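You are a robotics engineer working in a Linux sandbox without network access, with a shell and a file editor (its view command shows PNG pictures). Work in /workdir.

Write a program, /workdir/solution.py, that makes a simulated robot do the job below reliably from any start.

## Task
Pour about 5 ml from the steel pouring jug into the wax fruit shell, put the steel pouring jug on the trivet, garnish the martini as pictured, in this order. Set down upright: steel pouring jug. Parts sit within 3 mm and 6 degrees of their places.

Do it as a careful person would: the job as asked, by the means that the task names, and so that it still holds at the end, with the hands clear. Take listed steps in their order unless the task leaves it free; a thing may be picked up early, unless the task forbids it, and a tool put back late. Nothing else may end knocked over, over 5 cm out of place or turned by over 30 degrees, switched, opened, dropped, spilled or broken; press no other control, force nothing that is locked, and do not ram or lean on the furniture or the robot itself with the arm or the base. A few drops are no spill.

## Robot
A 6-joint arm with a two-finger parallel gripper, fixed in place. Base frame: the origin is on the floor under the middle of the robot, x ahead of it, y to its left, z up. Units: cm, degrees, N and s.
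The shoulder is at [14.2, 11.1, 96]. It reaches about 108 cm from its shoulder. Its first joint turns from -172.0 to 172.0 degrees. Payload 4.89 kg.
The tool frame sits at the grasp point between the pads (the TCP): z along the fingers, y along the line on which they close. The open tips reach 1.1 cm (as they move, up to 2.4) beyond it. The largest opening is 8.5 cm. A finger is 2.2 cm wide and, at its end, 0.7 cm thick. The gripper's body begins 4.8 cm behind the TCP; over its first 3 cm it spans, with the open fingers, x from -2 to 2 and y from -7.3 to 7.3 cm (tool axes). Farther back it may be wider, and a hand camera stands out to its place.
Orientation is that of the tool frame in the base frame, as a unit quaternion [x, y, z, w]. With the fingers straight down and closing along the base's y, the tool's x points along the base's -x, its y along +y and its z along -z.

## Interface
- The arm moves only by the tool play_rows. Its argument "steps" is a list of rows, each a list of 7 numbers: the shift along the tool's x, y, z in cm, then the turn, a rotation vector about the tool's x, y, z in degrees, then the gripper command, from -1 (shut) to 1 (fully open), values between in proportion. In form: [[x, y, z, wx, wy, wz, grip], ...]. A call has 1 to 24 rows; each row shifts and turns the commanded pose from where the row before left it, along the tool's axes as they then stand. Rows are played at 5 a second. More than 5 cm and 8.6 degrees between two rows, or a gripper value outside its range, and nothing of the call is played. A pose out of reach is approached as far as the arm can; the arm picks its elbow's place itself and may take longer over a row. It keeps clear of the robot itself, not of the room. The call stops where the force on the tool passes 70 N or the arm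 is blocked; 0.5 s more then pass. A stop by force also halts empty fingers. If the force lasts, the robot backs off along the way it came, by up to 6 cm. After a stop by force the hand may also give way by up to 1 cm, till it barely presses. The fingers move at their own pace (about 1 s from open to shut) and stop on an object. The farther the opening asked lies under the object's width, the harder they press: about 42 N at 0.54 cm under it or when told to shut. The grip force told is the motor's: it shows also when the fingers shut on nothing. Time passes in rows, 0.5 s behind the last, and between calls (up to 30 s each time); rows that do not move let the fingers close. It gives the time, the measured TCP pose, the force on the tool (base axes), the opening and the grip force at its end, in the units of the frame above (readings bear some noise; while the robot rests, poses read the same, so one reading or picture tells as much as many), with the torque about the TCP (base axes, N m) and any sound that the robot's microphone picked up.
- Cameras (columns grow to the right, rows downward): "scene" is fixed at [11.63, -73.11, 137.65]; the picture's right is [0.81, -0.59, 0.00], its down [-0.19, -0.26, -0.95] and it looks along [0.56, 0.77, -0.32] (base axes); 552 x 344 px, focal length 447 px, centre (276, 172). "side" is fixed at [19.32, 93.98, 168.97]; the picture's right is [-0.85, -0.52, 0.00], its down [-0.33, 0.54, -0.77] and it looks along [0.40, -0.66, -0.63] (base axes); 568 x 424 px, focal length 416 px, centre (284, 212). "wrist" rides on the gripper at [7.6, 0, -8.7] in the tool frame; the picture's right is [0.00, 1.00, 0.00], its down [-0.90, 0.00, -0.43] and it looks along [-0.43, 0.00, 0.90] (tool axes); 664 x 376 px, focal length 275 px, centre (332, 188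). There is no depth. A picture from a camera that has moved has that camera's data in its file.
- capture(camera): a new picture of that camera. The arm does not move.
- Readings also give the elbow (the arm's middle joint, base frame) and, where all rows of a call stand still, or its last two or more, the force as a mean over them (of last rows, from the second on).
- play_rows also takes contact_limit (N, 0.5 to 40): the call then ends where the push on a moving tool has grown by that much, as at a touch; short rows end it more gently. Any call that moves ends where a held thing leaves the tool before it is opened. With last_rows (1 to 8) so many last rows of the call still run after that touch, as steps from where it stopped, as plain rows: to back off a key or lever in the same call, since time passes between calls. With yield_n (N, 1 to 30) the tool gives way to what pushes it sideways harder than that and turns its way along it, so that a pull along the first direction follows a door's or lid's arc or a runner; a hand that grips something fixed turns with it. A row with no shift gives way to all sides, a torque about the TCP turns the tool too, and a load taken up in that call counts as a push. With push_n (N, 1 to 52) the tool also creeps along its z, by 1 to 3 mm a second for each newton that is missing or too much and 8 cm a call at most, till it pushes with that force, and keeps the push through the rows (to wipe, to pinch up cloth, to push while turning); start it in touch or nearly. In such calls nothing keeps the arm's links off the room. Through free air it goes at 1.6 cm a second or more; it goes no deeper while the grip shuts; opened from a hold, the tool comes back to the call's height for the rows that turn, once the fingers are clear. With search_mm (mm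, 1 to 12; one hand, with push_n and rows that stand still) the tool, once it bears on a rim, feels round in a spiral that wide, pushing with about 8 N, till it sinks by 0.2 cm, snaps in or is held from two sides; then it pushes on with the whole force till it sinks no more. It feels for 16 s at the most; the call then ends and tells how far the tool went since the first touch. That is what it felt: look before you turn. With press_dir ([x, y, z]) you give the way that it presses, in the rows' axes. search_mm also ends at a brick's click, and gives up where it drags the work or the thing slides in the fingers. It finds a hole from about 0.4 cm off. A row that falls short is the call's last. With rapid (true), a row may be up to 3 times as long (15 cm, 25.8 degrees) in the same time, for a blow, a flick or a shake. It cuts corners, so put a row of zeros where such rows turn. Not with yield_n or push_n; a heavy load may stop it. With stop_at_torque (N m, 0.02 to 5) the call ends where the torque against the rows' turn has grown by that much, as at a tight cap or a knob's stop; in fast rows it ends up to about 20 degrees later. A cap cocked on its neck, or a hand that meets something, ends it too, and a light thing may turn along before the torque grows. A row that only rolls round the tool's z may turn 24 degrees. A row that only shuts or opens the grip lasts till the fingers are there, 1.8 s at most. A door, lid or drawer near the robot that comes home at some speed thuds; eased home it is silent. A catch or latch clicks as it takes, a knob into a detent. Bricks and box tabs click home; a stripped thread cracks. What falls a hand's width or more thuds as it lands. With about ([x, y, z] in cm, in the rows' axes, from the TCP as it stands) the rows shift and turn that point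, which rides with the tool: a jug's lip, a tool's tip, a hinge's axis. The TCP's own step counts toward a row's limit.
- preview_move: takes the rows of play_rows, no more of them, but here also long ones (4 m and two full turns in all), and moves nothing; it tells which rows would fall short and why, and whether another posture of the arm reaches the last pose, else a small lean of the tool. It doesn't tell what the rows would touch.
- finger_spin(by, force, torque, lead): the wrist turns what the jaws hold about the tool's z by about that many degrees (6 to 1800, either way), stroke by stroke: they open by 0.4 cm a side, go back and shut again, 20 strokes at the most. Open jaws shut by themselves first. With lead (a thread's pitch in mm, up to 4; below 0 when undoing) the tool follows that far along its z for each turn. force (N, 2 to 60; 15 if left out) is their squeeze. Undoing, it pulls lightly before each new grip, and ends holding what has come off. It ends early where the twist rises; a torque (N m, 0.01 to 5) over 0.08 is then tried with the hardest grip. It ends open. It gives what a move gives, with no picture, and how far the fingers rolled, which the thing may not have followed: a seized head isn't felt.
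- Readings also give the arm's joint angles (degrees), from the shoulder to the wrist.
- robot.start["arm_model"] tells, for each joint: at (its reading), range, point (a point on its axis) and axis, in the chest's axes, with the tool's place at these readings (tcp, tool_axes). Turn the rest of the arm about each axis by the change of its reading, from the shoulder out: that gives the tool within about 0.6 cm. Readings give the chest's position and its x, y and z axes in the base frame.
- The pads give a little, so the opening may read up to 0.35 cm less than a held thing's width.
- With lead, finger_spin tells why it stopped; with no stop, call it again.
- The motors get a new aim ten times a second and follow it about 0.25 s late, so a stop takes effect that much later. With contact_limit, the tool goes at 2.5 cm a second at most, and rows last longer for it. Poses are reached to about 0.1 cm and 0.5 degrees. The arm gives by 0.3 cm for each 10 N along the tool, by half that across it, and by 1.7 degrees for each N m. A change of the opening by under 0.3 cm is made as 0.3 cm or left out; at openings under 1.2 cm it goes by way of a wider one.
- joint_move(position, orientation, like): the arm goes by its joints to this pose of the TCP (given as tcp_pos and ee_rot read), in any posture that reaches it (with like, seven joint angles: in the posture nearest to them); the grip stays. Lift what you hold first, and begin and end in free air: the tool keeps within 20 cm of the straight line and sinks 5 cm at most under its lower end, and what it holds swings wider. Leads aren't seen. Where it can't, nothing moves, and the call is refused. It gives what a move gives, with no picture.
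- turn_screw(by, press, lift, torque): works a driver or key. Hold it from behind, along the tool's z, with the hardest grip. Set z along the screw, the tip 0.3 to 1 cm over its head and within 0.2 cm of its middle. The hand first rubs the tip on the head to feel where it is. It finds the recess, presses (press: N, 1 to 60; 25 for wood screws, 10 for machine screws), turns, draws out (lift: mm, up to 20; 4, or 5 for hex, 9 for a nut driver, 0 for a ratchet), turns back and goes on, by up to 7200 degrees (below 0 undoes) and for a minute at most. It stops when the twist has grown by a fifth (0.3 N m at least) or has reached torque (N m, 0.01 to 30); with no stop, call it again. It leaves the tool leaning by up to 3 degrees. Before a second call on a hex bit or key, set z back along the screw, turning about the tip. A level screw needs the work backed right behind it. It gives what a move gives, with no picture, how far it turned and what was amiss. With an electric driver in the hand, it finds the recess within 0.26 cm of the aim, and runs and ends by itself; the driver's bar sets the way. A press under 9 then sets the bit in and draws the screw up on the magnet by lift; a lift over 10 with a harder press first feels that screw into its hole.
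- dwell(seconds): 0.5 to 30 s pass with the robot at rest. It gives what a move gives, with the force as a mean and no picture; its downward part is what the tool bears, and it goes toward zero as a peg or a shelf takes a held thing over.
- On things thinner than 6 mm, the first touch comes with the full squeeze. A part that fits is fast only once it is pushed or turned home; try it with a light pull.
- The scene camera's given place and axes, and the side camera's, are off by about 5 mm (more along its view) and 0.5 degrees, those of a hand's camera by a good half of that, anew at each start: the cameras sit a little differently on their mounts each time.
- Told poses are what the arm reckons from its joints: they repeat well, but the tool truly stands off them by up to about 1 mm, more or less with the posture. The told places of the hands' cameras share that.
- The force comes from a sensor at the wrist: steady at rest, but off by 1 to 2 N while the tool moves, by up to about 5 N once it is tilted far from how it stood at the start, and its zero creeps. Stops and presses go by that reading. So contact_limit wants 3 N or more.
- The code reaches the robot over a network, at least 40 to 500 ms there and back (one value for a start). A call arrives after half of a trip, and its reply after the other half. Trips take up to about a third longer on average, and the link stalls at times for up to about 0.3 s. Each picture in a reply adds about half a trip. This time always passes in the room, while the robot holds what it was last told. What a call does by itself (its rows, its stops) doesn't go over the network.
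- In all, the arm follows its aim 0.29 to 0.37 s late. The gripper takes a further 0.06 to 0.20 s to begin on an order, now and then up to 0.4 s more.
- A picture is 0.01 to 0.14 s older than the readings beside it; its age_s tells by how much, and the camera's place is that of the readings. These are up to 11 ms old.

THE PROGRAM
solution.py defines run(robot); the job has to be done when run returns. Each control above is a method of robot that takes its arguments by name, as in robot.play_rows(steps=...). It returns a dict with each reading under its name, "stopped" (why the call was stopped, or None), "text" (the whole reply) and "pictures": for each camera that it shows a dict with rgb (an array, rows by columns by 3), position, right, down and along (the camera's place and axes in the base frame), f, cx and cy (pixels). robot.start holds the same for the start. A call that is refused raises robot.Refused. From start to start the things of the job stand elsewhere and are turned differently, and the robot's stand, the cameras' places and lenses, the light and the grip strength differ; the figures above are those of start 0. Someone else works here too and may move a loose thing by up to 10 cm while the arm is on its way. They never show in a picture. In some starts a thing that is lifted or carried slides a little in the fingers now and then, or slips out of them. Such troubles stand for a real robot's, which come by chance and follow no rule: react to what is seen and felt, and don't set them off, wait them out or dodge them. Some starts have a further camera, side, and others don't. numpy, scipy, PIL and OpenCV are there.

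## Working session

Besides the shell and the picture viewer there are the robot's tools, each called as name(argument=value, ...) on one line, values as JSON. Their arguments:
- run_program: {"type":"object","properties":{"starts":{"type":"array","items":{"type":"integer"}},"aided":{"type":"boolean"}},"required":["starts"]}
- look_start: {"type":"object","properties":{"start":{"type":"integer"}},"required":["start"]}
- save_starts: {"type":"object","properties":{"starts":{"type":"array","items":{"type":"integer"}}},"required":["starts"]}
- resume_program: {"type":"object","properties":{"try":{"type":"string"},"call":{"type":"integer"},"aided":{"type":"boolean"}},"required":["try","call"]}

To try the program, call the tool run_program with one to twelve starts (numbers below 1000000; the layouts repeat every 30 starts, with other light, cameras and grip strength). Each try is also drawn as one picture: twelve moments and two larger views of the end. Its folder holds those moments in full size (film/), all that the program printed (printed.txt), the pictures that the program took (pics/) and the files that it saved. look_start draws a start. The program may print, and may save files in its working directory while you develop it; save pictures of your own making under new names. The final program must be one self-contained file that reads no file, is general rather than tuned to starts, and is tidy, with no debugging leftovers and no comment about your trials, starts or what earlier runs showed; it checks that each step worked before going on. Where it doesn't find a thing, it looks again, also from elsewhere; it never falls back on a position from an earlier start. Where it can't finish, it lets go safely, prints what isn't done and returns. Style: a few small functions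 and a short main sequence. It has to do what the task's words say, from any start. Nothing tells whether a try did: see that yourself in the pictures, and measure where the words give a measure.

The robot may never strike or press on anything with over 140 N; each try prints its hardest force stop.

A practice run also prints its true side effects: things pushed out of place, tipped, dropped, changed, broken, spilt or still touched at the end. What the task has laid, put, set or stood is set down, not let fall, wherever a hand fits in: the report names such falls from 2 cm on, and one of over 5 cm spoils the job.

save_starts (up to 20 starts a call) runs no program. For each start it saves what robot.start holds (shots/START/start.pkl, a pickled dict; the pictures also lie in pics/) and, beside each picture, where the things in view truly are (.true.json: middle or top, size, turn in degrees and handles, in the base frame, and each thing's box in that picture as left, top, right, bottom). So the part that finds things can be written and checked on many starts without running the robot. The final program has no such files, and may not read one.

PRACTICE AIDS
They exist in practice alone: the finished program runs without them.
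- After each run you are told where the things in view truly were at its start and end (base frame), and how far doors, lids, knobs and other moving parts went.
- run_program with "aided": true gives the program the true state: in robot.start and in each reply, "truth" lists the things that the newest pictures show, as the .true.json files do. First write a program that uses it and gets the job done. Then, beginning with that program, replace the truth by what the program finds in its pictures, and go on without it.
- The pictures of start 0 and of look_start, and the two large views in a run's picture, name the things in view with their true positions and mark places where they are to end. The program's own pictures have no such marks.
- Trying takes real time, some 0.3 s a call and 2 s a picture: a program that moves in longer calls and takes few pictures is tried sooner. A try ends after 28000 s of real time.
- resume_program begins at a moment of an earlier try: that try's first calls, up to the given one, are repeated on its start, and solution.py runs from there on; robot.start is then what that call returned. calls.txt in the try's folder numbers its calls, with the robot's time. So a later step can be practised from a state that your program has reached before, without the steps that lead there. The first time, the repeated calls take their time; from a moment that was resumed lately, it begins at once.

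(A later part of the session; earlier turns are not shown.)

```bash
cd /workdir; cat src/40_hand.py src/50_find.py
```

```text
# ---------------------------------------------------------------- moving and looking

class Trouble(Exception):
    """A step did not work."""


class Arm:
    """The robot, with what it holds (held), that thing's pose in the tool frame (hold) and the tool pose that took it (taken)."""

    def __init__(self, robot):
        self.robot, self.asked, self.mount = robot, FULL_OPEN, MOUNT
        self.held = self.hold = self.taken = None
        self.note(robot.start)
        self.aim = self.tool
        self.picture_offset = pose((self.tool - told_tool(robot.start["pictures"]["wrist"]))[:3, 3])

    def note(self, reading):
        self.reading, self.opening = reading, float(np.clip(reading["opening"], 0, FULL_OPEN))
        self.tool = pose(reading["tcp_pos"], Rotation.from_quat(reading["ee_rot"]).as_matrix())

    def play(self, path, **options):
        """Follow a list of poses. Tells whether the arm came through without a stop."""
        for part in (path[i:i + 24] for i in range(0, len(path), 24)):
            rows = [[*map(float, step_of(inv(a) @ b)), self.asked / FULL_OPEN * 2 - 1] for a, b in zip([self.aim] + part, part)]
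            self.note(self.robot.play_rows(steps=rows, **options))
            if self.reading["stopped"] or "out of reach" in self.reading["text"]:
                self.aim = self.tool
                return False
            lag = step_of(inv(part[-1]) @ self.tool)
            self.aim = part[-1] @ nudge(lag / 4 / max(1, np.linalg.norm(lag[:3])))
        return True

    def move(self, T, pace=1., **options):
        return self.play(line(self.aim, T, pace, eased=True), **options)

    def grip(self, opening):
        self.asked = float(np.clip(opening, 0, FULL_OPEN))
        self.play([self.aim])

    def grips(self):
        return self.reading["gripper_force"] > 8 and self.opening > max(.1, self.asked + .1)

    def look(self):
        picture = self.robot.capture(camera="wrist")["pictures"]["wrist"]
        view = View(picture, self.picture_offset @ told_tool(picture), self.opening, self.mount)
        view.held, view.hold = self.held, self.hold
        return view

    def load(self):
        return carried(self.hold, skin(self.held.solids)) if self.held else np.zeros((0, 4))

    def travel(self, T, pace=1.):
        """Go to a pose by a way that is clear."""
        legs = route(self.aim, T, self.opening, self.load(), space(self.held), pace)
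        if legs is None:
            raise Trouble("no clear way for the arm")
        if not all(self.play(part) for part in (legs if self.held else [sum(legs, [])])):
            raise Trouble("the arm was held up on its way")


def raised(T, back, height):
    """A pose drawn back and lifted, and brought nearer if it is out of easy reach then."""
    T = T @ shift(z=-back)
    T, inward = shift(z=max(0, height - T[2, 3])) @ T, unit((SHOULDER - apply(T, -HAND * Z)) * [1, 1, 0])
    options = (pose(inward * way) @ T for way in range(0, 30, 2))
    return next((P for P in options if joints(P) is not None and joints(P)[2] > 28), T)


def detours(A, B, leg, tilting):
    """Lists of poses from A to B: plain ones first, then ones found by growing random ways out from both ends."""
    yield [A, B]
    for height, back in itertools.product((0, 101, 106, 112, 118), (0, 5, 11)):
        yield [A, raised(A, back, height), raised(B, back, height), B]
    dice, trees = np.random.default_rng(0), ([[A]], [[B]])
    for side in (0, 1) * 500:
        way, size = trees[side][int(len(trees[side]) * dice.random() ** .6)], dice.choice((2, 5, 9))
        twist = turn(dice.normal(size=3) * (tilting, tilting, 3) * size)
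        T = pose(way[-1][:3, 3] + dice.normal((-.2, 0, .5 * (way[-1][2, 3] < 118)), 1) * size, (twist @ way[-1])[:3, :3])
        if leg(way[-1], T) is not None:
            trees[side].append(way + [T])
            other = min(trees[1 - side], key=lambda other: apart(other[-1], T) @ (1, .3))
            yield (way + [T] + other[::-1])[::1 - 2 * side]


def route(A, B, opening, load, obstacles, pace):
    """Legs (lists of poses) of a clear way from A to B, or None."""
    ends, known = [obstacles.room(T, opening, load) - .15 for T in (A, B)], {}

    def clear(T):
        need = min(1.2, *(end + np.linalg.norm((T - P)[:3, 3]) / 12 for end, P in zip(ends, (A, B))))
        return obstacles.room(T, opening, load) > max(need, -5)

    def leg(a, b):
        key = a.tobytes() + b.tobytes()
        if key not in known:
            turns = (0, 360, -360) if effort(a, b) > .3 else (0,)
            known[key] = next((line(a, b, pace, extra, eased=len(load) > 0) * int(apart(a, b).max() > .01)
                               for extra in turns if all(map(clear, line(a, b, .6, extra)[::-1]))), None)
        return known[key]

    for way in detours(A, B, leg, len(load) == 0):
        if all(leg(a, b) is not None for a, b in itertools.pairwise(way)):
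            legs = []
            while len(way) > 1:
                skip = next(k for k in range(len(way) - 1, 0, -1) if leg(way[0], way[k]) is not None)
                legs, way = legs + [leg(way[0], way[skip])], way[skip:]
            return legs


def viewpoints(arm, centre, distance, bearings, subject=None, azimuths=range(0, 360, 30)):
    """Clear tool poses of one orientation that show a point at the given places in the picture (degrees right and down)."""
    obstacles, load, screens = space(arm.held), arm.load(), Space(placed(arm.held, subject, workshop))
    eyes = -apply(MOUNT, unit(np.c_[np.tan(np.radians(bearings)), np.ones(len(bearings))])[:, None] * (distance + np.c_[[0, 3, 7, 12, 20]]))
    options = []
    for azimuth, lean, sway in itertools.product(azimuths, (0, -20, 20, -40, 40), (0, -20, 20, -35, 35)):
        facing = pose(centre) @ turn(Z, azimuth) @ FINGERS_DOWN @ turn(Y, lean) @ turn(X, sway)
        cameras = apply(facing, eyes[:, 0] + MOUNT[:3, 3])
        hidden = np.mean([screens.gap(balls(centre + 2.5 * unit(camera - centre), camera, .8)) < 0 for camera in cameras])
        cost = 3 * effort(arm.aim, facing @ pose(eyes[0, 0])) + (abs(lean) + abs(sway)) / 50 + 4 * hidden
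        options += [(cost + 1.3 * k, [facing @ pose(eye) for eye in eyes[:, k]]) for k in range(5)]
    for _, poses in sorted(options, key=lambda option: option[0]):
        if all(obstacles.room(T, arm.opening, load) > 1.2 for T in poses):
            return poses
    raise Trouble("no place to look from")


def views_from(arm, poses, pace=1.):
    views = []
    for T in poses:
        arm.travel(T, pace)
        views.append(arm.look())
    return views


def views_on_arrival(arm, T, pace=1.):
    """Go to a pose, looking from both sides of it on the way and from the pose itself."""
    obstacles, load = space(arm.held), arm.load()
    sides = sorted((shift(z=1.5) @ T @ shift(-2, side) for side in (-6, 6)), key=lambda P: apart(arm.aim, P)[0])
    return views_from(arm, [P for P in sides if obstacles.room(P, arm.opening, load) > .8] + [T], pace)


# ---------------------------------------------------------------- finding things

CLOSE, WIDE = ((-26, -7), (0, -21), (26, -7)), ((-20, -14), (0, -4), (20, -14))
LEAST_SUPPORT = .33
ROW = {jug: 18, shell: 35, board: 55, garnish_board: 82}    # about how far along the table from the trivet to search first


def ways_to_rest(thing):
    """Upright and fallen: the looks, the turns, the axes along which it may be off and the slack in height, tilt and turn."""
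    upright = thing.looks, [turn(Z, yaw) for yaw in thing.yaws], (X, Y), (0, *thing.slack)
    turns = [turn(Z, heading) @ fall for fall in thing.falls for heading in range(0, 360, 15)]
    return [upright] + [(thing.side_looks or thing.looks, turns, (X, Y, Z), (.4, 6, 6, 8 * (thing not in (martini, shot, straw))))] * bool(turns)


def unhidden(views, thing, T):
    """The views without what hides a thing at a pose: other things in front of it, and the slot it stands in."""
    centre = apply(T, thing.middle)
    for view in views:
        depth, view = apply(inv(view.camera), centre)[2] + (thing.size > 8) * 30, copy.copy(view)
        view.floor = T[2, 3] + max(thing.sunk, thing.seat.depth * (T[2, 3] > TABLE + 5)) + .15 if thing.sunk and tilt_of(T) < 15 else 0.
        for other in LOOSE:
            P = view.tool @ view.hold if other is view.held else other.pose
            if other is not thing and P is not None:
                pieces = [(piece, apply(inv(view.camera) @ P, piece)[:, 2]) for piece in other.pieces() if apply(P, piece)[:, 2].max() > centre[2]]
                view = view.behind(P, [piece for piece, depths in pieces if depths.min() > .5 and depths.mean() < depth])
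        yield view


def fit(thing, centre, views, step):
    """The support and the pose of the best fit of a thing near a point, in any of its ways to rest."""
    found = []
    for fallen, (looks, turns, axes, slack) in enumerate(ways_to_rest(thing)):
        poses = [rested(thing, pose(centre) @ R @ inv(pose(thing.middle))) for R in turns]
        shown, offsets = list(unhidden(views, thing, poses[0])), lattice(step * (3.1 if fallen else 6.1), step, axes)
        for _, T in best([scan(looks, T, shown, offsets, 3) for T in poses], 3):
            support, T = refine(looks, rested(thing, T), shown, [.4, .4, *slack], (7, 5, 4, 3, 2, 2))
            found.append((support * (1 if not fallen else .95 if tilt_of(T) > 15 else .7), T))
    return best(found)[0]


def refit(thing, views, turning=True, more_looks=()):
    """The corrected pose of a thing that should not have moved."""
    looks, _, axes, slack = ways_to_rest(thing)[-1 if tilt_of(thing.pose) > 15 else 0]
    if thing.side_looks and apply(inv(thing.pose), views[-1].camera[:3, 3])[2] < thing.middle[2] + 3:
        looks, turning = thing.side_looks, len(axes) > 2
    views, looks = list(unhidden(views, thing, thing.pose)), [*looks, *more_looks]
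    guess = scan(looks, thing.pose, views, lattice(.46, .15, axes), 2)[1]
    support, T = refine(looks, guess, views, np.multiply([.5, .5, *slack], [.4] * 3 + [.4 * turning] * 3))
    log("refit", thing.name, support, step_of(inv(thing.pose) @ T), len(views))
    if support < LEAST_SUPPORT * .7:
        thing.sure = False
        raise Trouble(f"the {thing.name} is not where it was")
    return T


def sweep(thing, views, middle, reach, count=5):
    """The supports and poses of the likeliest finds of a thing round a point, on the table or on a board."""
    step, blur = (.4, 2) if thing.size < 4 else (.7, 3) if thing.size < 8 else (1, 4)
    offsets = np.vstack([lattice(7, step) + height * Z for height in ((.2, 1.4) if thing in GARNISH else (0,))])
    found, kept, others = [], [], Space(placed(thing, board, garnish_board, trivet), 0)
    for looks, turns, _, _ in ways_to_rest(thing):
        poses = [R @ inv(pose(thing.middle)) for R in turns[::2 if len(turns) < 30 else 3]]
        poses = [shift(z=TABLE - apply(T, np.vstack(thing.pieces()))[:, 2].min()) @ T for T in poses]
        for place in middle * [1, 1, 0] + lattice(reach, 9.8):
            found += best([scan(looks, pose(place) @ T, views, offsets, blur) for T in poses], 2)
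    for _, T in best(found, len(found)):
        centre = apply(T, thing.middle)
        new = all(np.linalg.norm(centre - apply(P, thing.middle)) > 2.5 for _, P in kept)
        if new and len(kept) < count and others.gap(np.r_[centre, 0][None]) > .5:
            kept.append(fit(thing, centre, views, max(.39, step * .8)))
    log("sweep", thing.name, *[np.r_[s, apply(T, thing.middle)] for s, T in best(kept, 2)])
    return [(support, T) for support, T in best(kept, count) if support > LEAST_SUPPORT]


def inspect(arm, thing, T):
    """Look closely at a pose where a thing may be, and take its true one if it is there. Gives the views then."""
    centre, distance = apply(T, thing.middle), 11 + 2.1 * thing.size
    views = views_from(arm, viewpoints(arm, centre, distance, CLOSE, thing))
    support, found = fit(thing, centre, views, distance / 45)
    if tilt_of(found) > 15:
        support, found = best([(support, found), fit(thing, apply(found, thing.middle), views, distance / 45)])[0]
    log("inspect", thing.name, support, found[:3, 3] - T[:3, 3], tilt_of(found))
    thing.sure = support > LEAST_SUPPORT
    if thing.sure:
        thing.pose = found
        return views


def along_table(y):
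    return apply(trivet.pose, (-21, y, 0))


def locate(arm, thing):
    """Get a close fix on a thing, searching round its last place and then the whole work area if need be. Gives the close views."""
    last = along_table(ROW.get(thing, ROW[garnish_board])) if thing.pose is None else np.r_[thing.centre()[:2], TABLE]
    views = thing.pose is not None and inspect(arm, thing, thing.pose)
    row = sorted(map(along_table, range(0, 120, 22)), key=lambda spot: np.linalg.norm(spot - last))
    spots = iter([last, *(last + lattice(11, 11)[[0, 4, 1, 3]]), *row])
    while not views:
        spot = next(spots, None)
        if spot is None:
            raise Trouble(f"the {thing.name} was not found")
        wide = views_from(arm, viewpoints(arm, spot, 26 + 2 * thing.size, WIDE))
        for _, T in sweep(thing, wide, spot, 15, 4)[:2]:
            views = views or inspect(arm, thing, T)
    return views


def spot(thing, views, middle, reach):
    """Take the best find of a thing in some views, if there is a good one."""
    thing.pose = next((T for _, T in sweep(thing, views, middle, reach)), thing.pose)


def remount(arm, views, mount):
    arm.mount = mount
    for view in views:
        view.remount(mount)


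def set_by_pads(arm, views):
    remount(arm, views, nudge(np.median([step_of(mount_by_pads(view) @ inv(MOUNT)) for view in views], 0)) @ MOUNT)


def calibrate(arm):
    """Find how the camera is turned on the hand, from views of the serving board from three sides."""
    locate(arm, board)
    views = [view for azimuth in (330, 90, 210)
             for view in views_from(arm, viewpoints(arm, board.centre(), 24, CLOSE[::2], board, (azimuth, azimuth + 30)))]
    views = list(unhidden(views, board, board.pose))
    support, board.pose = refine(board.looks, board.pose, views, [.3, .3, 0, 0, 0, 2], (6, 4, 3, 3, 2, 2, 2), [.003] * 3 + [.5] * 3)
    log("calibrated", support, step_of(views[0].mount @ inv(MOUNT)))
    if support < LEAST_SUPPORT * 1.15:
        raise Trouble(f"the {board.name} is not where it was")
    arm.mount = views[0].mount


def find_trivet(arm):
    """Find the trivet at the right end of the table, and with it the fittings round the work. Gives the views."""
    views = []
    for x, y in (52, -18), (52, -34), (58, -4), (58, -46):
        views += views_from(arm, [shift(x, y, 127) @ FINGERS_DOWN @ turn(Y, -10)])
        set_by_pads(arm, views)
        for support, T in sweep(trivet, views, np.array([76, -28, 0]), 30)[:1] if len(views) > 1 else ():
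            if support > .6:
                trivet.pose, workshop.pose, leaflet.pose = T, T, T @ shift(-4, 63)
                return views
    raise Trouble(f"the {trivet.name} was not found")


def survey(arm):
    """Find everything, from far and then from nearer."""
    views = find_trivet(arm)[:1] + [views_from(arm, viewpoints(arm, along_table(y), 46, [(0, -10)]))[0] for y in (15, 42, 68, 94)]
    set_by_pads(arm, views)
    spot(leaflet, views, leaflet.centre(), 10)
    for thing in jug, garnish_board, board, shell:
        spot(thing, views, along_table(ROW[thing]), 15)
    if garnish_board.pose is None:
        locate(arm, garnish_board)
    middle = garnish_board.centre()
    views = views[3:] + [view for y in (-5, 9) for view in views_from(arm, viewpoints(arm, middle + y * Y, 36, WIDE[::2]))]
    for thing in martini, shot, lime, straw, sign, swirl, blossom:
        spot(thing, views, middle, 35 if thing is martini else 22)
    for thing in martini, jug:
        locate(arm, thing)
    UNSEEN.clear()
    for thing in GARNISH:
        if thing.pose is None:
            locate(arm, thing)
```

```bash
cd /workdir; cat src/60_place.py
```

```text
# ---------------------------------------------------------------- picking and placing

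PADS = shift(z=.5)
PACE = {jug: .7, shell: .5, martini: .7}
NEARLY_HOME = .25
TRIES_ACROSS = np.outer((0, 0, 1, -1, 2, -2, 3, -3), .11 * Y)
TRIES_ROUND = np.vstack([np.zeros((2, 3)), ring(.15, n=6), ring(.3, n=6) @ turn(Z, 30)[:3, :3]])
STEM = [("green", [lathe((.07, 0), (.13, .06), (.16, .16), (.16, 3), n=12)])]


def back_off(thing):
    return shift(z=-max(4., 1.3 * thing.size))


def gap_for(width):
    return width + (1.2 if width > 2 else 1.7)


def access(thing, *without):
    """A measure of how freely the hand gets at a thing by a grip: below 0 if it doesn't."""
    hard, soft = Space(placed(thing)), Space(placed(thing, board, garnish_board, *without), 0)

    def room(T, width):
        poses = T, T @ back_off(thing), shift(z=3) @ T
        if any(hard.room(P, opening) < thing.margin for P, opening in [(T, width), *((P, gap_for(width)) for P in poses)]):
            return -1.
        return min(soft.room(P, gap_for(width)) for P in poses)
    return room


def plan(arm, thing, seat):
    """The grip on a thing and its turn in a seat that suit the hand best, or None."""
    at_start, at_seat, options = access(thing), access(thing, seat.base), []
    for roll, (cost, grip, width) in itertools.product(thing.rolls if tilt_of(thing.pose) > 15 else [0], thing.grips):
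        T = thing.pose @ pose(thing.middle) @ turn(Y, roll) @ inv(pose(thing.middle))
        A = T @ grip
        room = at_start(A, width)
        for yaw_cost, yaw in seat.yaws() if room > 0 else ():
            way = effort(arm.aim, A) + 1.5 * effort(A, seat.pose(yaw) @ grip)
            options.append((cost + yaw_cost + way + 6 * abs(A[2, 1]), room, T, grip, width, yaw))
    choice, least = None, np.inf
    for cost, room, T, grip, width, yaw in sorted(options, key=lambda option: option[0]):
        if cost < least:
            room = min(room, at_seat(seat.pose(yaw, NEARLY_HOME * bool(seat.look)) @ grip, width), 1.5)
            if room > 0 and cost + 1.5 * (1.5 - room) < least:
                thing.pose, choice, least = T, (grip, width, yaw), cost + 1.5 * (1.5 - room)
    if choice: log("plan", thing.name, least, step_of(inv(FINGERS_DOWN) @ choice[0]), choice[1:])
    return choice


def withdraw(arm, thing, width):
    arm.grip(gap_for(width))
    arm.move(arm.aim @ back_off(thing), .4)


def pick(arm, thing, grip, width):
    arm.grip(gap_for(width))
    seen = refit(thing, views_on_arrival(arm, thing.pose @ grip @ back_off(thing)))
    if thing is not martini or tilt_of(seen) > 15:
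        thing.pose = seen
    if arm.move(thing.pose @ grip, .4, contact_limit=6):
        landing = step_of(inv(thing.pose @ grip) @ arm.tool)
        arm.grip(width - .6)
        log("gripped", thing.name, landing, arm.opening, arm.reading["gripper_force"], arm.reading["force"])
    if not (arm.grips() and -.6 < arm.opening - width < .5):
        withdraw(arm, thing, max(width, arm.opening) if arm.grips() else width)
        raise Trouble(f"the fingers missed the {thing.name}")
    thing.mark_seated(False)
    if thing.home is None and thing.sunk and tilt_of(thing.pose) < 15:
        thing.home = thing.pose
    arm.held, arm.hold, arm.taken = thing, inv(grip @ nudge(landing * [1, 0, 1, 0, 1, 0])), arm.aim
    if not arm.move(shift(z=thing.sunk + 2.5) @ arm.aim, .25):
        raise Trouble(f"the {thing.name} did not come up")
    log("lifted", arm.opening, arm.reading["gripper_force"], arm.reading["force"])
    fit_hold(arm, [arm.look()])


def fit_hold(arm, views):
    """See that the hand still holds its thing, and correct the pose of a heavy one: it may have slid or turned between the pads."""
    looks, near = moved(inv(PADS) @ arm.hold, arm.held.held_looks), [copy.copy(view) for view in views]
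    support, T = 1., np.eye(4)
    for view in near:
        view.tool, view.floor = inv(PADS), -99.
        view.remount(view.mount)
    if sum(len(uv) for *_, uv in edges(near[0], T, looks)) > 60:
        guesses = best([scan(looks, turn(Y, angle), near, lattice(.9, .1, (X, Z)), 1.5) for angle in range(-24, 25, 2)], 4)
        stay, *slid = (refine(looks, T, near, arm.held.play) for T in [T, *(T for _, T in guesses)])
        support, T = best([(stay[0] + .04, stay[1]), *slid])[0]
        log("hold", arm.held.name, stay[0], step_of(stay[1]), *([best(slid)[0][0], step_of(T)] if T is not stay[1] else []))
    if support < LEAST_SUPPORT * 1.3 or not arm.grips():
        raise Trouble(f"the {arm.held.name} has slipped in the fingers")
    arm.hold = PADS @ T @ inv(PADS) @ arm.hold
    for view in views:
        view.hold = arm.hold


def let_go(arm):
    thing, arm.held = arm.held, None
    thing.pose = arm.tool @ arm.hold if arm.grips() else rested(thing, pose(arm.tool[:3, 3]))
    withdraw(arm, thing, arm.opening)


def lower(arm, T, pace=.02, force=4):
    """Creep down to a pose, or a little past it, till something bears. Gives the height left."""
    arm.play(line(arm.aim, shift(z=-1) @ T, pace), contact_limit=force)
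    return arm.tool[2, 3] - T[2, 3]


def steer(arm, *poses):
    """Go gently from pose to pose, making up for the arm's lag at each, till something bears."""
    for T in poses:
        if not arm.move(T, .2, contact_limit=6):
            break
        log("steered", (arm.tool - T)[:3, 3])
        arm.aim = arm.tool


def sight_foot(arm, view):
    """Correct how the blossom, or a sign held by its edges, has swung between the pads."""
    T, pivot = view.tool @ arm.hold, shift(z=apply(inv(arm.hold), (tip_reach(arm.opening) - .6) * Z)[2])
    looks, view, reach = (STEM, view.behind(T, blossom.pieces()[1:]), 12) if arm.held is blossom else (arm.held.looks, view, 8)
    support, seen = refine(moved(inv(pivot), looks), T @ pivot, [view], [.02, .02, .03, 5, 5, 0], (reach, 8, 5, 3, 2, 2))
    log("stem", support, step_of(inv(T @ pivot) @ seen))
    if support > LEAST_SUPPORT:
        arm.hold = inv(view.tool) @ seen @ inv(pivot)


def sound(arm, seat, yaw, across):
    """Touch down beside a seat. That tells how high the held thing is, and a picture then shows it level with the hole."""
    T = seat.pose(yaw, seat.depth) @ inv(arm.hold)
    T = pose(across * np.copysign(.8, across @ (T @ arm.hold - T @ arm.mount)[:3, 3])) @ T
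    arm.move(shift(z=1) @ T, .25, contact_limit=6)
    height = lower(arm, T)
    arm.hold = inv(arm.tool) @ shift(z=-height) @ arm.tool @ arm.hold
    before, support = seat.base.pose, 0.
    view = arm.look()
    if arm.held.sunk:
        if arm.held is blossom or arm.opening > 4:
            sight_foot(arm, view)
        support, seat.base.pose = refine([seat.look], seat.base.pose, list(unhidden([view], seat.base, seat.base.pose)), [.1, .1, .03, 0, 0, 0], (4, 3, 2, 2))
    log("sounded", arm.held.name, height, support, (seat.base.pose - before)[:3, 3])
    arm.move(shift(z=.8) @ arm.aim, .25)


def heel_in(arm, seat, T, along):
    """Dip one end of a long or wide foot into its hole, push it to the wall there and right it. Gives the pose to lower it to, if it went in."""
    mouth, tilt, dip = shift(z=seat.depth) @ T, min(12, 32 / seat.radius), .6 * seat.depth

    def heeled(way, angle, ahead, height):
        edge = pose((mouth @ arm.hold)[:3, 3] + seat.radius * way)
        return pose(ahead * way + height * Z) @ edge @ turn(np.cross(Z, way), angle) @ inv(edge) @ mouth

    def room_for(way):
        P = heeled(way, tilt, -.5, -dip)
        return min(space(arm.held).room(P, arm.opening), space(arm.held, seat.base).room(P, arm.opening, arm.load()))
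    way = max((along, -along), key=lambda way: min(room_for(way), 1) + .1 * way @ T[:3, 2])
    log("heel", room_for(way), way @ T[:3, 2])
    steer(arm, heeled(way, tilt, -.5, .6), heeled(way, tilt, -.5, .3))
    note("hover", arm, heeled(way, tilt, -.5, .3), way, along)
    arm.play(line(arm.aim, heeled(way, tilt, -.5, -dip), .02), contact_limit=7)
    note("dip", arm, heeled(way, tilt, -.5, -dip), way, along)
    if arm.tool[2, 3] < heeled(way, tilt, 0, -.2)[2, 3]:
        arm.play(line(arm.aim, heeled(way, tilt, .4, -dip), .025), contact_limit=3)
        ahead = way @ (arm.tool - heeled(way, tilt, 0, -dip))[:3, 3]
        note("push", arm, heeled(way, tilt, 0, -dip), way, along)
        arm.move(heeled(way, 0, ahead + .05, -dip), .15, contact_limit=9)
        note("right", arm, heeled(way, 0, ahead, -dip), way, along)
        if apart(arm.tool, T)[1] < 2:
            arm.aim = arm.tool
            return shift(z=(T - arm.tool)[2, 3]) @ arm.tool


def enter(arm, seat, yaw, offset):
    """Lower the held thing into its seat, a little along and across from where that seems to be. Tells whether it went in."""
    across = unit((seat.pose(yaw) if seat.period == 180 else arm.aim)[:3, 1] * (1, 1, 0))
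    along = np.cross(across, Z)
    if seat.look:
        sound(arm, seat, yaw, across)
    T = pose(offset @ [along, across, Z]) @ seat.pose(yaw) @ inv(arm.hold)
    if not arm.grips() or space(arm.held).room(T, arm.opening) < -.15 - NEARLY_HOME:
        raise Trouble(f"the {arm.held.name} has slipped in the fingers")
    if seat.radius:
        T = heel_in(arm, seat, T, along)
    else:
        steer(arm, *(shift(z=seat.depth + above) @ T for above in ((.6, .3) if seat.look else (1.2, .8))))
    left = 9. if T is None else lower(arm, T, min(.012 + .008 * seat.depth, .025), 8 if seat.look else 4)
    log("lowered", arm.held.name, offset[:2], "left", left, (arm.tool - (arm.tool if T is None else T))[:2, 3], arm.reading["force"])
    return left < (NEARLY_HOME if seat.look else 1.2)


def line_up(arm, seat, yaw):
    """Bring the held thing over its seat, and look at both."""
    def tool(height):
        return seat.pose(yaw, height) @ inv(arm.hold)
    for _ in range(3):
        views = views_on_arrival(arm, tool(seat.depth + 2.5), PACE.get(arm.held, 1.))
        fit_hold(arm, views)
        if apart(arm.aim, tool(seat.depth + 2.5))[1] < 8 or space(arm.held).room(tool(0), arm.opening) < -.15 - NEARLY_HOME:
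            break
    if seat.depth:
        seat.base.pose = refit(seat.base, views, arm.held is not martini, [seat.look] * (arm.held is martini))


def insert(arm, seat, yaw):
    """Carry the held thing to a seat and leave it there, trying round the place if it lands on the rim."""
    for offset in TRIES_ACROSS if seat.radius or seat.period == 180 else TRIES_ROUND:
        line_up(arm, seat, yaw)
        if enter(arm, seat, yaw, offset):
            return let_go(arm)
        arm.move(shift(z=seat.depth + 1) @ arm.aim, .25)
    raise Trouble(f"the {arm.held.name} does not go in")


def put_back(arm):
    """Set down what the hand holds where it was taken from or, if there is no way there, right below."""
    if arm.held and arm.grips():
        lay = tilt_of(arm.held.pose) > 15
        with contextlib.suppress(Trouble):
            fit_hold(arm, [arm.look()])
        target = arm.taken if lay else arm.held.pose @ inv(arm.hold)
        with contextlib.suppress(Trouble):
            arm.travel(shift(z=arm.held.sunk + 2.5 + lay * arm.held.size) @ target, .5)
        lower(arm, shift(z=(target - arm.aim)[2, 3]) @ arm.aim, force=10 if lay else 4)
        arm.hold = inv(target) @ arm.held.pose
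    if arm.held:
        let_go(arm)


def is_seated(thing, views):
    seat = thing.seat
    thing.mark_seated(False)
    if np.linalg.norm(thing.centre() - apply(seat.pose(), thing.middle)) < 2:
        if seat.depth:
            seat.base.pose = refit(seat.base, views)
        D = inv(seat.pose()) @ thing.pose
        miss, askew = np.linalg.norm(apply(D, thing.middle) - thing.middle), abs(wrap(bearing(D[:, 0]), seat.period))
        log("seated", thing.name, apply(D, thing.middle) - thing.middle, tilt_of(D), wrap(bearing(D[:, 0]), seat.period))
        thing.mark_seated(miss < (.5 if seat.depth else 1.2) and tilt_of(D) < 8 and (seat.askew < 1 or askew < 3.5))
    return thing.seated


def transfer(arm, thing, *seats):
    """Take a thing to the first of some seats that it can be brought to in one grip."""
    for seat in seats:
        if choice := plan(arm, thing, seat):
            grip, width, yaw = choice
            pick(arm, thing, grip, width)
            return insert(arm, seat, yaw)
    raise Trouble(f"no way to get hold of the {thing.name}")


def free_seats(thing, lean=None, period=15):
    """Places on the freest parts of the table."""
    others = Space(placed(thing), 0)
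    places = [(others.gap(np.r_[apply(trivet.pose, place + 3 * Z), 0][None]), place) for place in block((-27, -22), range(0, 40, 4), [0])]
    return [Seat(trivet, pose(place), 0, period, lean=lean) for _, place in best(places, 3)]


def halfway_seats(thing):
    """Where a thing that has fallen out of the hand is easier to take: in the slot it came from, or laid with its top toward the robot."""
    if thing.home is not None and tilt_of(thing.pose) > 15:
        seat, fall = thing.seat, thing.falls[0]
        slot = Thing("slot", [], seat.mouth[:3, 3], [seat.look], place=thing.home @ shift(z=thing.sunk) @ inv(seat.mouth))
        yield replace(seat, base=slot, depth=thing.sunk)
        lying = turn(Z, 180 - bearing(fall[:, 2])) @ fall @ inv(pose(thing.middle))
        yield from free_seats(thing, shift(z=-apply(lying, np.vstack(thing.pieces()))[:, 2].min()) @ lying, 360)


def assemble(arm, thing):
    """Bring a thing to its seat and see that it sits there."""
    if not thing.seat.base.sure:
        locate(arm, thing.seat.base)
    for tries_left in range(3, -1, -1):
        if is_seated(thing, locate(arm, thing)):
            return
        if tries_left:
            transfer(arm, thing, thing.seat, *halfway_seats(thing))
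    raise Trouble(f"the {thing.name} does not sit right")


def stand_up(arm, thing):
    """Stand a fallen thing on the freest part of the table, where it is easy to take again. The squat swirl rights itself there."""
    if tilt_of(thing.pose) > 15 and locate(arm, thing) and tilt_of(thing.pose) > 15:
        lean = pose(Z * 1.6 * np.sin(np.radians(tilt_of(thing.pose))), thing.pose[:3, :3]) if thing is swirl else None
        transfer(arm, thing, *free_seats(thing, lean))
```

```bash
cd /workdir; cat src/70_pour.py src/80_main.py dev/spy.py dev/extra.py build.sh dev/ed.py; cat dev/ev.py dev/sm.py dev/lg.py
```

```text
# ---------------------------------------------------------------- pouring

LEVELS = np.arange(.35, 2.05, .02)
RADII = np.interp(LEVELS, (.35, .6, .9, 1.1, 1.5, 1.8, 2.05), (.4, .8, 1.08, 1.18, 1.3, 1.36, 1.41))
VOLUMES = np.cumsum(np.pi * RADII ** 2 * .02)
ENOUGH, READY_TILT, FIRST_TILT, LAST_TILT = 4.5, 68., 78.5, 92.


def follow_lip(arm, view):
    """Correct the tipped jug's place in the hand by where the view shows its lip."""
    T = view.tool @ arm.hold
    support, seen = refine([JUG_RIM], T, [view], [.15, .15, .15, 1, 1, 1], (14, 10, 7, 5, 3, 2, 2))
    slide, ray = apply(seen, LIP) - apply(T, LIP), unit(apply(T, LIP) - view.camera[:3, 3])
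    log("lip", support, slide - ray * (slide @ ray), slide @ ray)
    if not arm.grips() or support < LEAST_SUPPORT or np.linalg.norm(np.cross(slide, ray)) > 1:
        raise Trouble(f"the {jug.name} has slid in the fingers")
    arm.hold = view.hold = inv(view.tool) @ pose(slide - ray * (slide @ ray)) @ T
    return view


def wall_colours(view):
    """How yellow the shell's inner wall is, level by level, where the view shows it."""
    view = view.behind(view.tool @ view.hold, JUG_RIM[1])
    support, T = refine(shell.looks, shell.pose, [view], [.1, .1, .02, 0, 0, 0])
    if support < LEAST_SUPPORT * .7:
        raise Trouble(f"the {shell.name} is not where it was")
    wall, eye = np.array([ring(r, z) for r, z in zip(RADII, LEVELS)]), apply(inv(T), view.camera[:3, 3])
    mouth = wall + (eye - wall) * ((2.1 - wall[..., 2:]) / (eye[2] - wall[..., 2:]))
    uv = view.project(apply(T, wall))
    shown = (np.linalg.norm(mouth[..., :2], axis=-1) < 1.25) & (sample(view.free, uv) > .9)
    return np.where(shown, sample(view.shade("yellow", 1.2), uv), np.nan)


class Gauge:
    """Tells the wax in the shell (ml) by the level up to which its wall has turned yellow."""
    empty = None

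    def read(self, view):
        colours = wall_colours(view)
        self.empty = np.nanmedian(colours) if self.empty is None else self.empty
        votes = np.cumsum(np.nansum(np.tanh((colours - self.empty - .12) / .06), axis=1))
        return VOLUMES[votes.argmax()] if votes.max() > 10 else 0.


def over_shell(heading, side, tilt, above=0.):
    """The jug's pose with its lip over the shell, rolled so that the camera sees past it."""
    height = max(3.1, .8 + LIP[2] * np.cos(np.radians(tilt)) - .45 * np.sin(np.radians(tilt))) + above
    lip = shift(-.25 + (above > 0) * min(4, .7 * (height - 3.1)), side * .75, height)
    return pose(shell.pose[:3, 3]) @ turn(Z, heading) @ lip @ turn(Y, tilt) @ turn(Z, side * 18) @ pose(-LIP)


def plan_pour():
    """The grip on the jug's rim, the side it is on and the heading to pour in."""
    obstacles, reach, options = space(jug), access(jug), []
    for (_, grip, width), side in zip(jug.grips, (1, -1)):
        load = carried(inv(grip), skin(jug.solids))
        for heading in ALL_ROUND if reach(jug.pose @ grip, width) > .3 else ():
            stages = (0, 2.5), (35, 2.5), (READY_TILT, 2.5), (FIRST_TILT - 3,), (86,)
            if all(obstacles.room(over_shell(heading, side, *stage) @ grip, width, load) > .3 for stage in stages):
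                options.append((-abs(wrap(heading - bearing(shell.centre() - jug.centre()))), grip, width, side, heading))
    if not options:
        raise Trouble("no room to pour")
    return best(options)[0][1:]


def dribble(arm, tool, gauge):
    """Tip the jug in short nods, a little farther each time, till the shell holds enough."""
    def measure():
        return gauge.read(follow_lip(arm, arm.look()))
    tilt, poured = FIRST_TILT, measure()
    while poured < ENOUGH or measure() < ENOUGH - .2:
        if tilt > LAST_TILT or not arm.play([tool(tilt - less) for less in [1.5] + [0] * 5 + [1.5] + [3] * 5]):
            raise Trouble("the pour was cut short")
        before, poured = poured, measure()
        log("nod", tilt, poured)
        tilt += .4 if poured == 0 else .1 * (poured - before) + .2 * (poured - before < .4)


def pour(arm, gauge):
    def tool(tilt, above=0.):
        return over_shell(heading, side, tilt, above) @ inv(arm.hold)

    def swing(start, end):
        return arm.play([tool(start + (end - start) * share, 2.5) for share in np.sin(np.linspace(0, np.pi / 2, 24)[1:]) ** 2])
    for thing in trivet, shell, jug:
        locate(arm, thing)
    grip, width, side, heading = plan_pour()
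    pick(arm, jug, grip, width)
    fit_hold(arm, views_from(arm, [tool(0, 2.5)], PACE[jug]))
    try:
        if not (arm.move(tool(0, 2.5), .3) and swing(0, READY_TILT)):
            raise Trouble("the pour was cut short")
        wall_colours(follow_lip(arm, arm.look()))
        arm.move(tool(FIRST_TILT - 3), .3)
        dribble(arm, tool, gauge)
    finally:
        tilt = min(READY_TILT, tilt_of(arm.aim @ arm.hold))
        arm.move(tool(tilt, 2.5), .3)
        swing(tilt, 0)


def park_jug(arm):
    if arm.held:
        fit_hold(arm, [arm.look()])
        reach, tools = access(jug, trivet), {yaw: jug.seat.pose(yaw) @ inv(arm.hold) for yaw in ALL_ROUND}
        insert(arm, jug.seat, max(tools, key=lambda yaw: min(reach(tools[yaw], arm.opening), 1.5) - effort(arm.aim, tools[yaw])))
    put_back(arm)
    assemble(arm, jug)


# ---------------------------------------------------------------- the job

def attempt(arm, step, *arguments):
    """Do a step, beginning it anew after trouble. Tells whether it was done."""
    for _ in range(3):
        try:
            step(arm, *arguments)
            return True
        except (Trouble, arm.robot.Refused) as trouble:
            print(trouble)
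            put_back(arm)
    return False


def clear_away(arm):
    arm.travel(shift(45, 20, 125) @ FINGERS_DOWN)


def run(robot):
    arm = Arm(robot)
    steps = [("finding the things", survey), ("calibrating the camera", calibrate),
             ("pouring the wax", pour, Gauge()), ("putting the jug on the trivet", park_jug),
             *((f"standing up the {thing.name}", stand_up, thing) for thing in (shot, swirl)),
             *((f"placing the {thing.name}", assemble, thing) for thing in GARNISH)]
    while steps and attempt(arm, *steps[0][1:]):
        steps.pop(0)
    attempt(arm, clear_away)
    print("Not done: " + ", ".join(step[0] for step in steps) if steps else "Done.")


import pickle,time,traceback,builtins
np.set_printoptions(precision=2,suppress=True,linewidth=250)
SPY=None
def log(*a):
    f=lambda x: '%.2f'%x if isinstance(x,(float,np.floating)) else str(np.round(np.array(x,float),2)) if isinstance(x,(list,tuple)) else str(x)
    builtins.print('%4.0f v%d c%d'%(SPY.t,SPY.n,SPY.calls),*map(f,a),file=open('log.txt','a'))
def print(*a,**k):
    log('PRINT',*a); builtins.print('[%.0f]'%SPY.t,*a,**k)
class Spy:
    def __init__(s,robot):
        s.t=0; s.r=robot; s.start=robot.start; s.Refused=robot.Refused; s.truth={}; s.last=robot.start; s.note(robot.start); s.n=0; s.calls=0; s.arm=None
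    def note(s,rep):
        s.t=rep.get('time_s',s.t+.4)
        for t in rep.get('truth',[]): s.truth[t['name']]=t
    def capture(s,camera):
        rep=s.r.capture(camera=camera); s.note(rep); s.n+=1; s.calls+=1; arm=s.arm
        tag='/'.join(f.name for f in traceback.extract_stack()[:-2] if f.name in globals() and f.name not in('run','_run','attempt','views_from'))
        extra=dict(mount=arm.mount,offset=arm.picture_offset,held=arm.held and arm.held.name,hold=arm.hold,poses={t.name:t.pose for t in THINGS})
        pickle.dump(dict(rep,t=s.t,tag=tag,last={k:v for k,v in s.last.items() if k not in('pictures','truth')},all=s.truth,**extra),open(f'v{s.n:03d}.pkl','wb'))
        return rep
    def __getattr__(s,name):
        def call(**kw):
            s.last=getattr(s.r,name)(**kw); s.note(s.last); s.calls+=1
            if s.last.get('stopped') and not 'contact_limit' in kw or 'sound' in s.last: log('STOP',s.last.get('stopped'),s.last.get('sound'),s.last.get('opening'),s.last.get('gripper_force'))
            return s.last
        return call
_Arm=Arm
class Arm(_Arm):
    def __init__(s,robot):
        global SPY
        SPY=Spy(robot); SPY.arm=s; _Arm.__init__(s,SPY)
GIVE={}
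F0=np.zeros(3)
def note(name,arm,T,way,along):
    global F0
    R=np.array([way,np.cross(Z,along),Z]); f=np.array(arm.reading['force'])
    if name=='hover': F0=f
    log('note',name,R@(arm.tool-T)[:3,3],'%.1f'%apart(arm.tool,T)[1],(R@(f-F0)).round(1),'S' if arm.reading['stopped'] else '-')


def attempt(arm, step, *arguments):
    log('STEP',step.__name__,*[a.name for a in arguments if hasattr(a,'name')])
    for _ in range(3):
        if SPY.t>LIMIT: return False
        try:
            step(arm, *arguments)
            return True
        except (Trouble, arm.robot.Refused) as trouble:
            print(trouble)
            put_back(arm)
    return step not in (survey,calibrate) and not (arguments and arguments[0] is martini)
LIMIT=1100
#!/bin/sh
cd /workdir; cat src/[1-8]*.py dev/spy.py "$@" > solution.py
def sub(f,a,b,n=1):
    f='/workdir/src/'+{'G':'10_geom','A':'20_arm','V':'25_vision','T':'30_things','H':'40_hand','F':'50_find','P':'60_place','O':'70_pour','M':'80_main'}[f]+'.py'
    s=open(f).read(); assert s.count(a)>=1,(f,a); open(f,'w').write(s.replace(a,b) if n==0 else s.replace(a,b,n))
def between(f,a,b,new):
    f='/workdir/src/'+{'G':'10_geom','A':'20_arm','V':'25_vision','T':'30_things','H':'40_hand','F':'50_find','P':'60_place','O':'70_pour','M':'80_main'}[f]+'.py'
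    s=open(f).read(); i=s.index(a); j=s.index(b,i) if b else len(s); open(f,'w').write(s[:i]+new+s[j:])
G,A,V,T,H,F,P,O,M='GAVTHFPOM'
exec(open('dev/util.py').read())
for run in sys.argv[1:]:
  for d in sorted(glob.glob(f'runs/{run}_start*')):
    r=pickle.load(open(sorted(glob.glob(d+'/v*.pkl'))[-1],'rb'))['all']; out=d.split('start')[1]+':'
    P=lambda th: pose(r[th.name]['centre'])@turn(Z,r[th.name]['yaw'])
    for th in GARNISH:
        D=inv(P(th.seat.base))@P(th); e=(D-th.seat.mouth)[:2,3]
        out+=' %s %5.2f %5.2f t%d'%(th.name.replace('wax ','')[:4],*e,r[th.name]['tilt'])+(' y%d'%wrap(bearing(D[:,0]),180) if th in(martini,sign,lime) else '')+' |'
    print(out)
import sys,re,glob
N={'steel pouring jug':'jug','wax fruit shell':'shell','martini candle':'martini','shot glass candle':'shot','wax cream swirl':'swirl','wax jasmine blossom':'blossom','name sign':'sign','wax lime slice':'lime','striped wax straw':'straw','serving board':'board'}
for d in sorted(glob.glob(f'/workdir/runs/{sys.argv[1]}_start*'),key=lambda s:int(s.split('start')[-1])):
    if len(sys.argv)>2 and d.split('start')[-1] not in sys.argv[2:]: continue
    out=d.split('_')[-1][5:]+':'; pk=0; nod=None
    for l in open(d+'/log.txt'):
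        for a,b in N.items(): l=l.replace(a,b)
        w=l.split()
        if w[3] not in ('lowered','steered','sounded','stem','heel') and pk: out+=' p%d'%pk; pk=0
        if w[3]=='STEP': out+=(' %sml'%nod if nod else '')+(' |%s %s'%(w[0],w[-1]) if w[4]!='stand_up' else ''); nod=None
        elif w[3]=='lowered': pk+=1
        elif w[3]=='nod': nod=w[-1]
        elif w[3]=='PRINT' and w[4]!='Not': out+=' !'+' '.join(w[5:])
        elif w[3]=='STOP': out+=' STOP'
        elif w[3]=='sweep' and int(w[0])>150: out+=' sw'
    print(out,'end',w[0])
import sys,re
d=sys.argv[1]; t0,t1=(int(a) for a in sys.argv[2:4]); skip=sys.argv[4].split(',') if len(sys.argv)>4 else []
N={'steel pouring jug':'jug','wax fruit shell':'shell','martini candle':'martini','shot glass candle':'shot','wax cream swirl':'swirl','wax jasmine blossom':'blossom','name sign':'sign','wax lime slice':'lime','striped wax straw':'straw','serving board':'board'}
pk=[]
def flush():
    global pk
    if pk: print('     pecks',' '.join(pk)); pk=[]
for l in open(f'/workdir/runs/{d}/log.txt'):
    w=l.split()
    if not t0<=int(w[0])<=t1 or w[3] in skip: continue
    for a,b in N.items(): l=l.replace(a,b)
    l=re.sub(r' stopped in row.*| row \d+:.*','',l.strip()) if w[3]=='lowered' else l.strip()
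    l=re.sub(r' +',' ',l).replace('[ ','[').replace(' ]',']').replace('0.','.').replace('1.0 ','1 ') if 0 else re.sub(r'(?<![0-9])0\.(?=[0-9])','.',re.sub(r' +',' ',l).replace('[ ','[').replace(' ]',']'))
    if w[3]=='lowered' and '[0. 0.] left' not in l: pk.append(l.split('left ')[1].split()[0]); continue
    flush(); print(l[:170])
flush()
```

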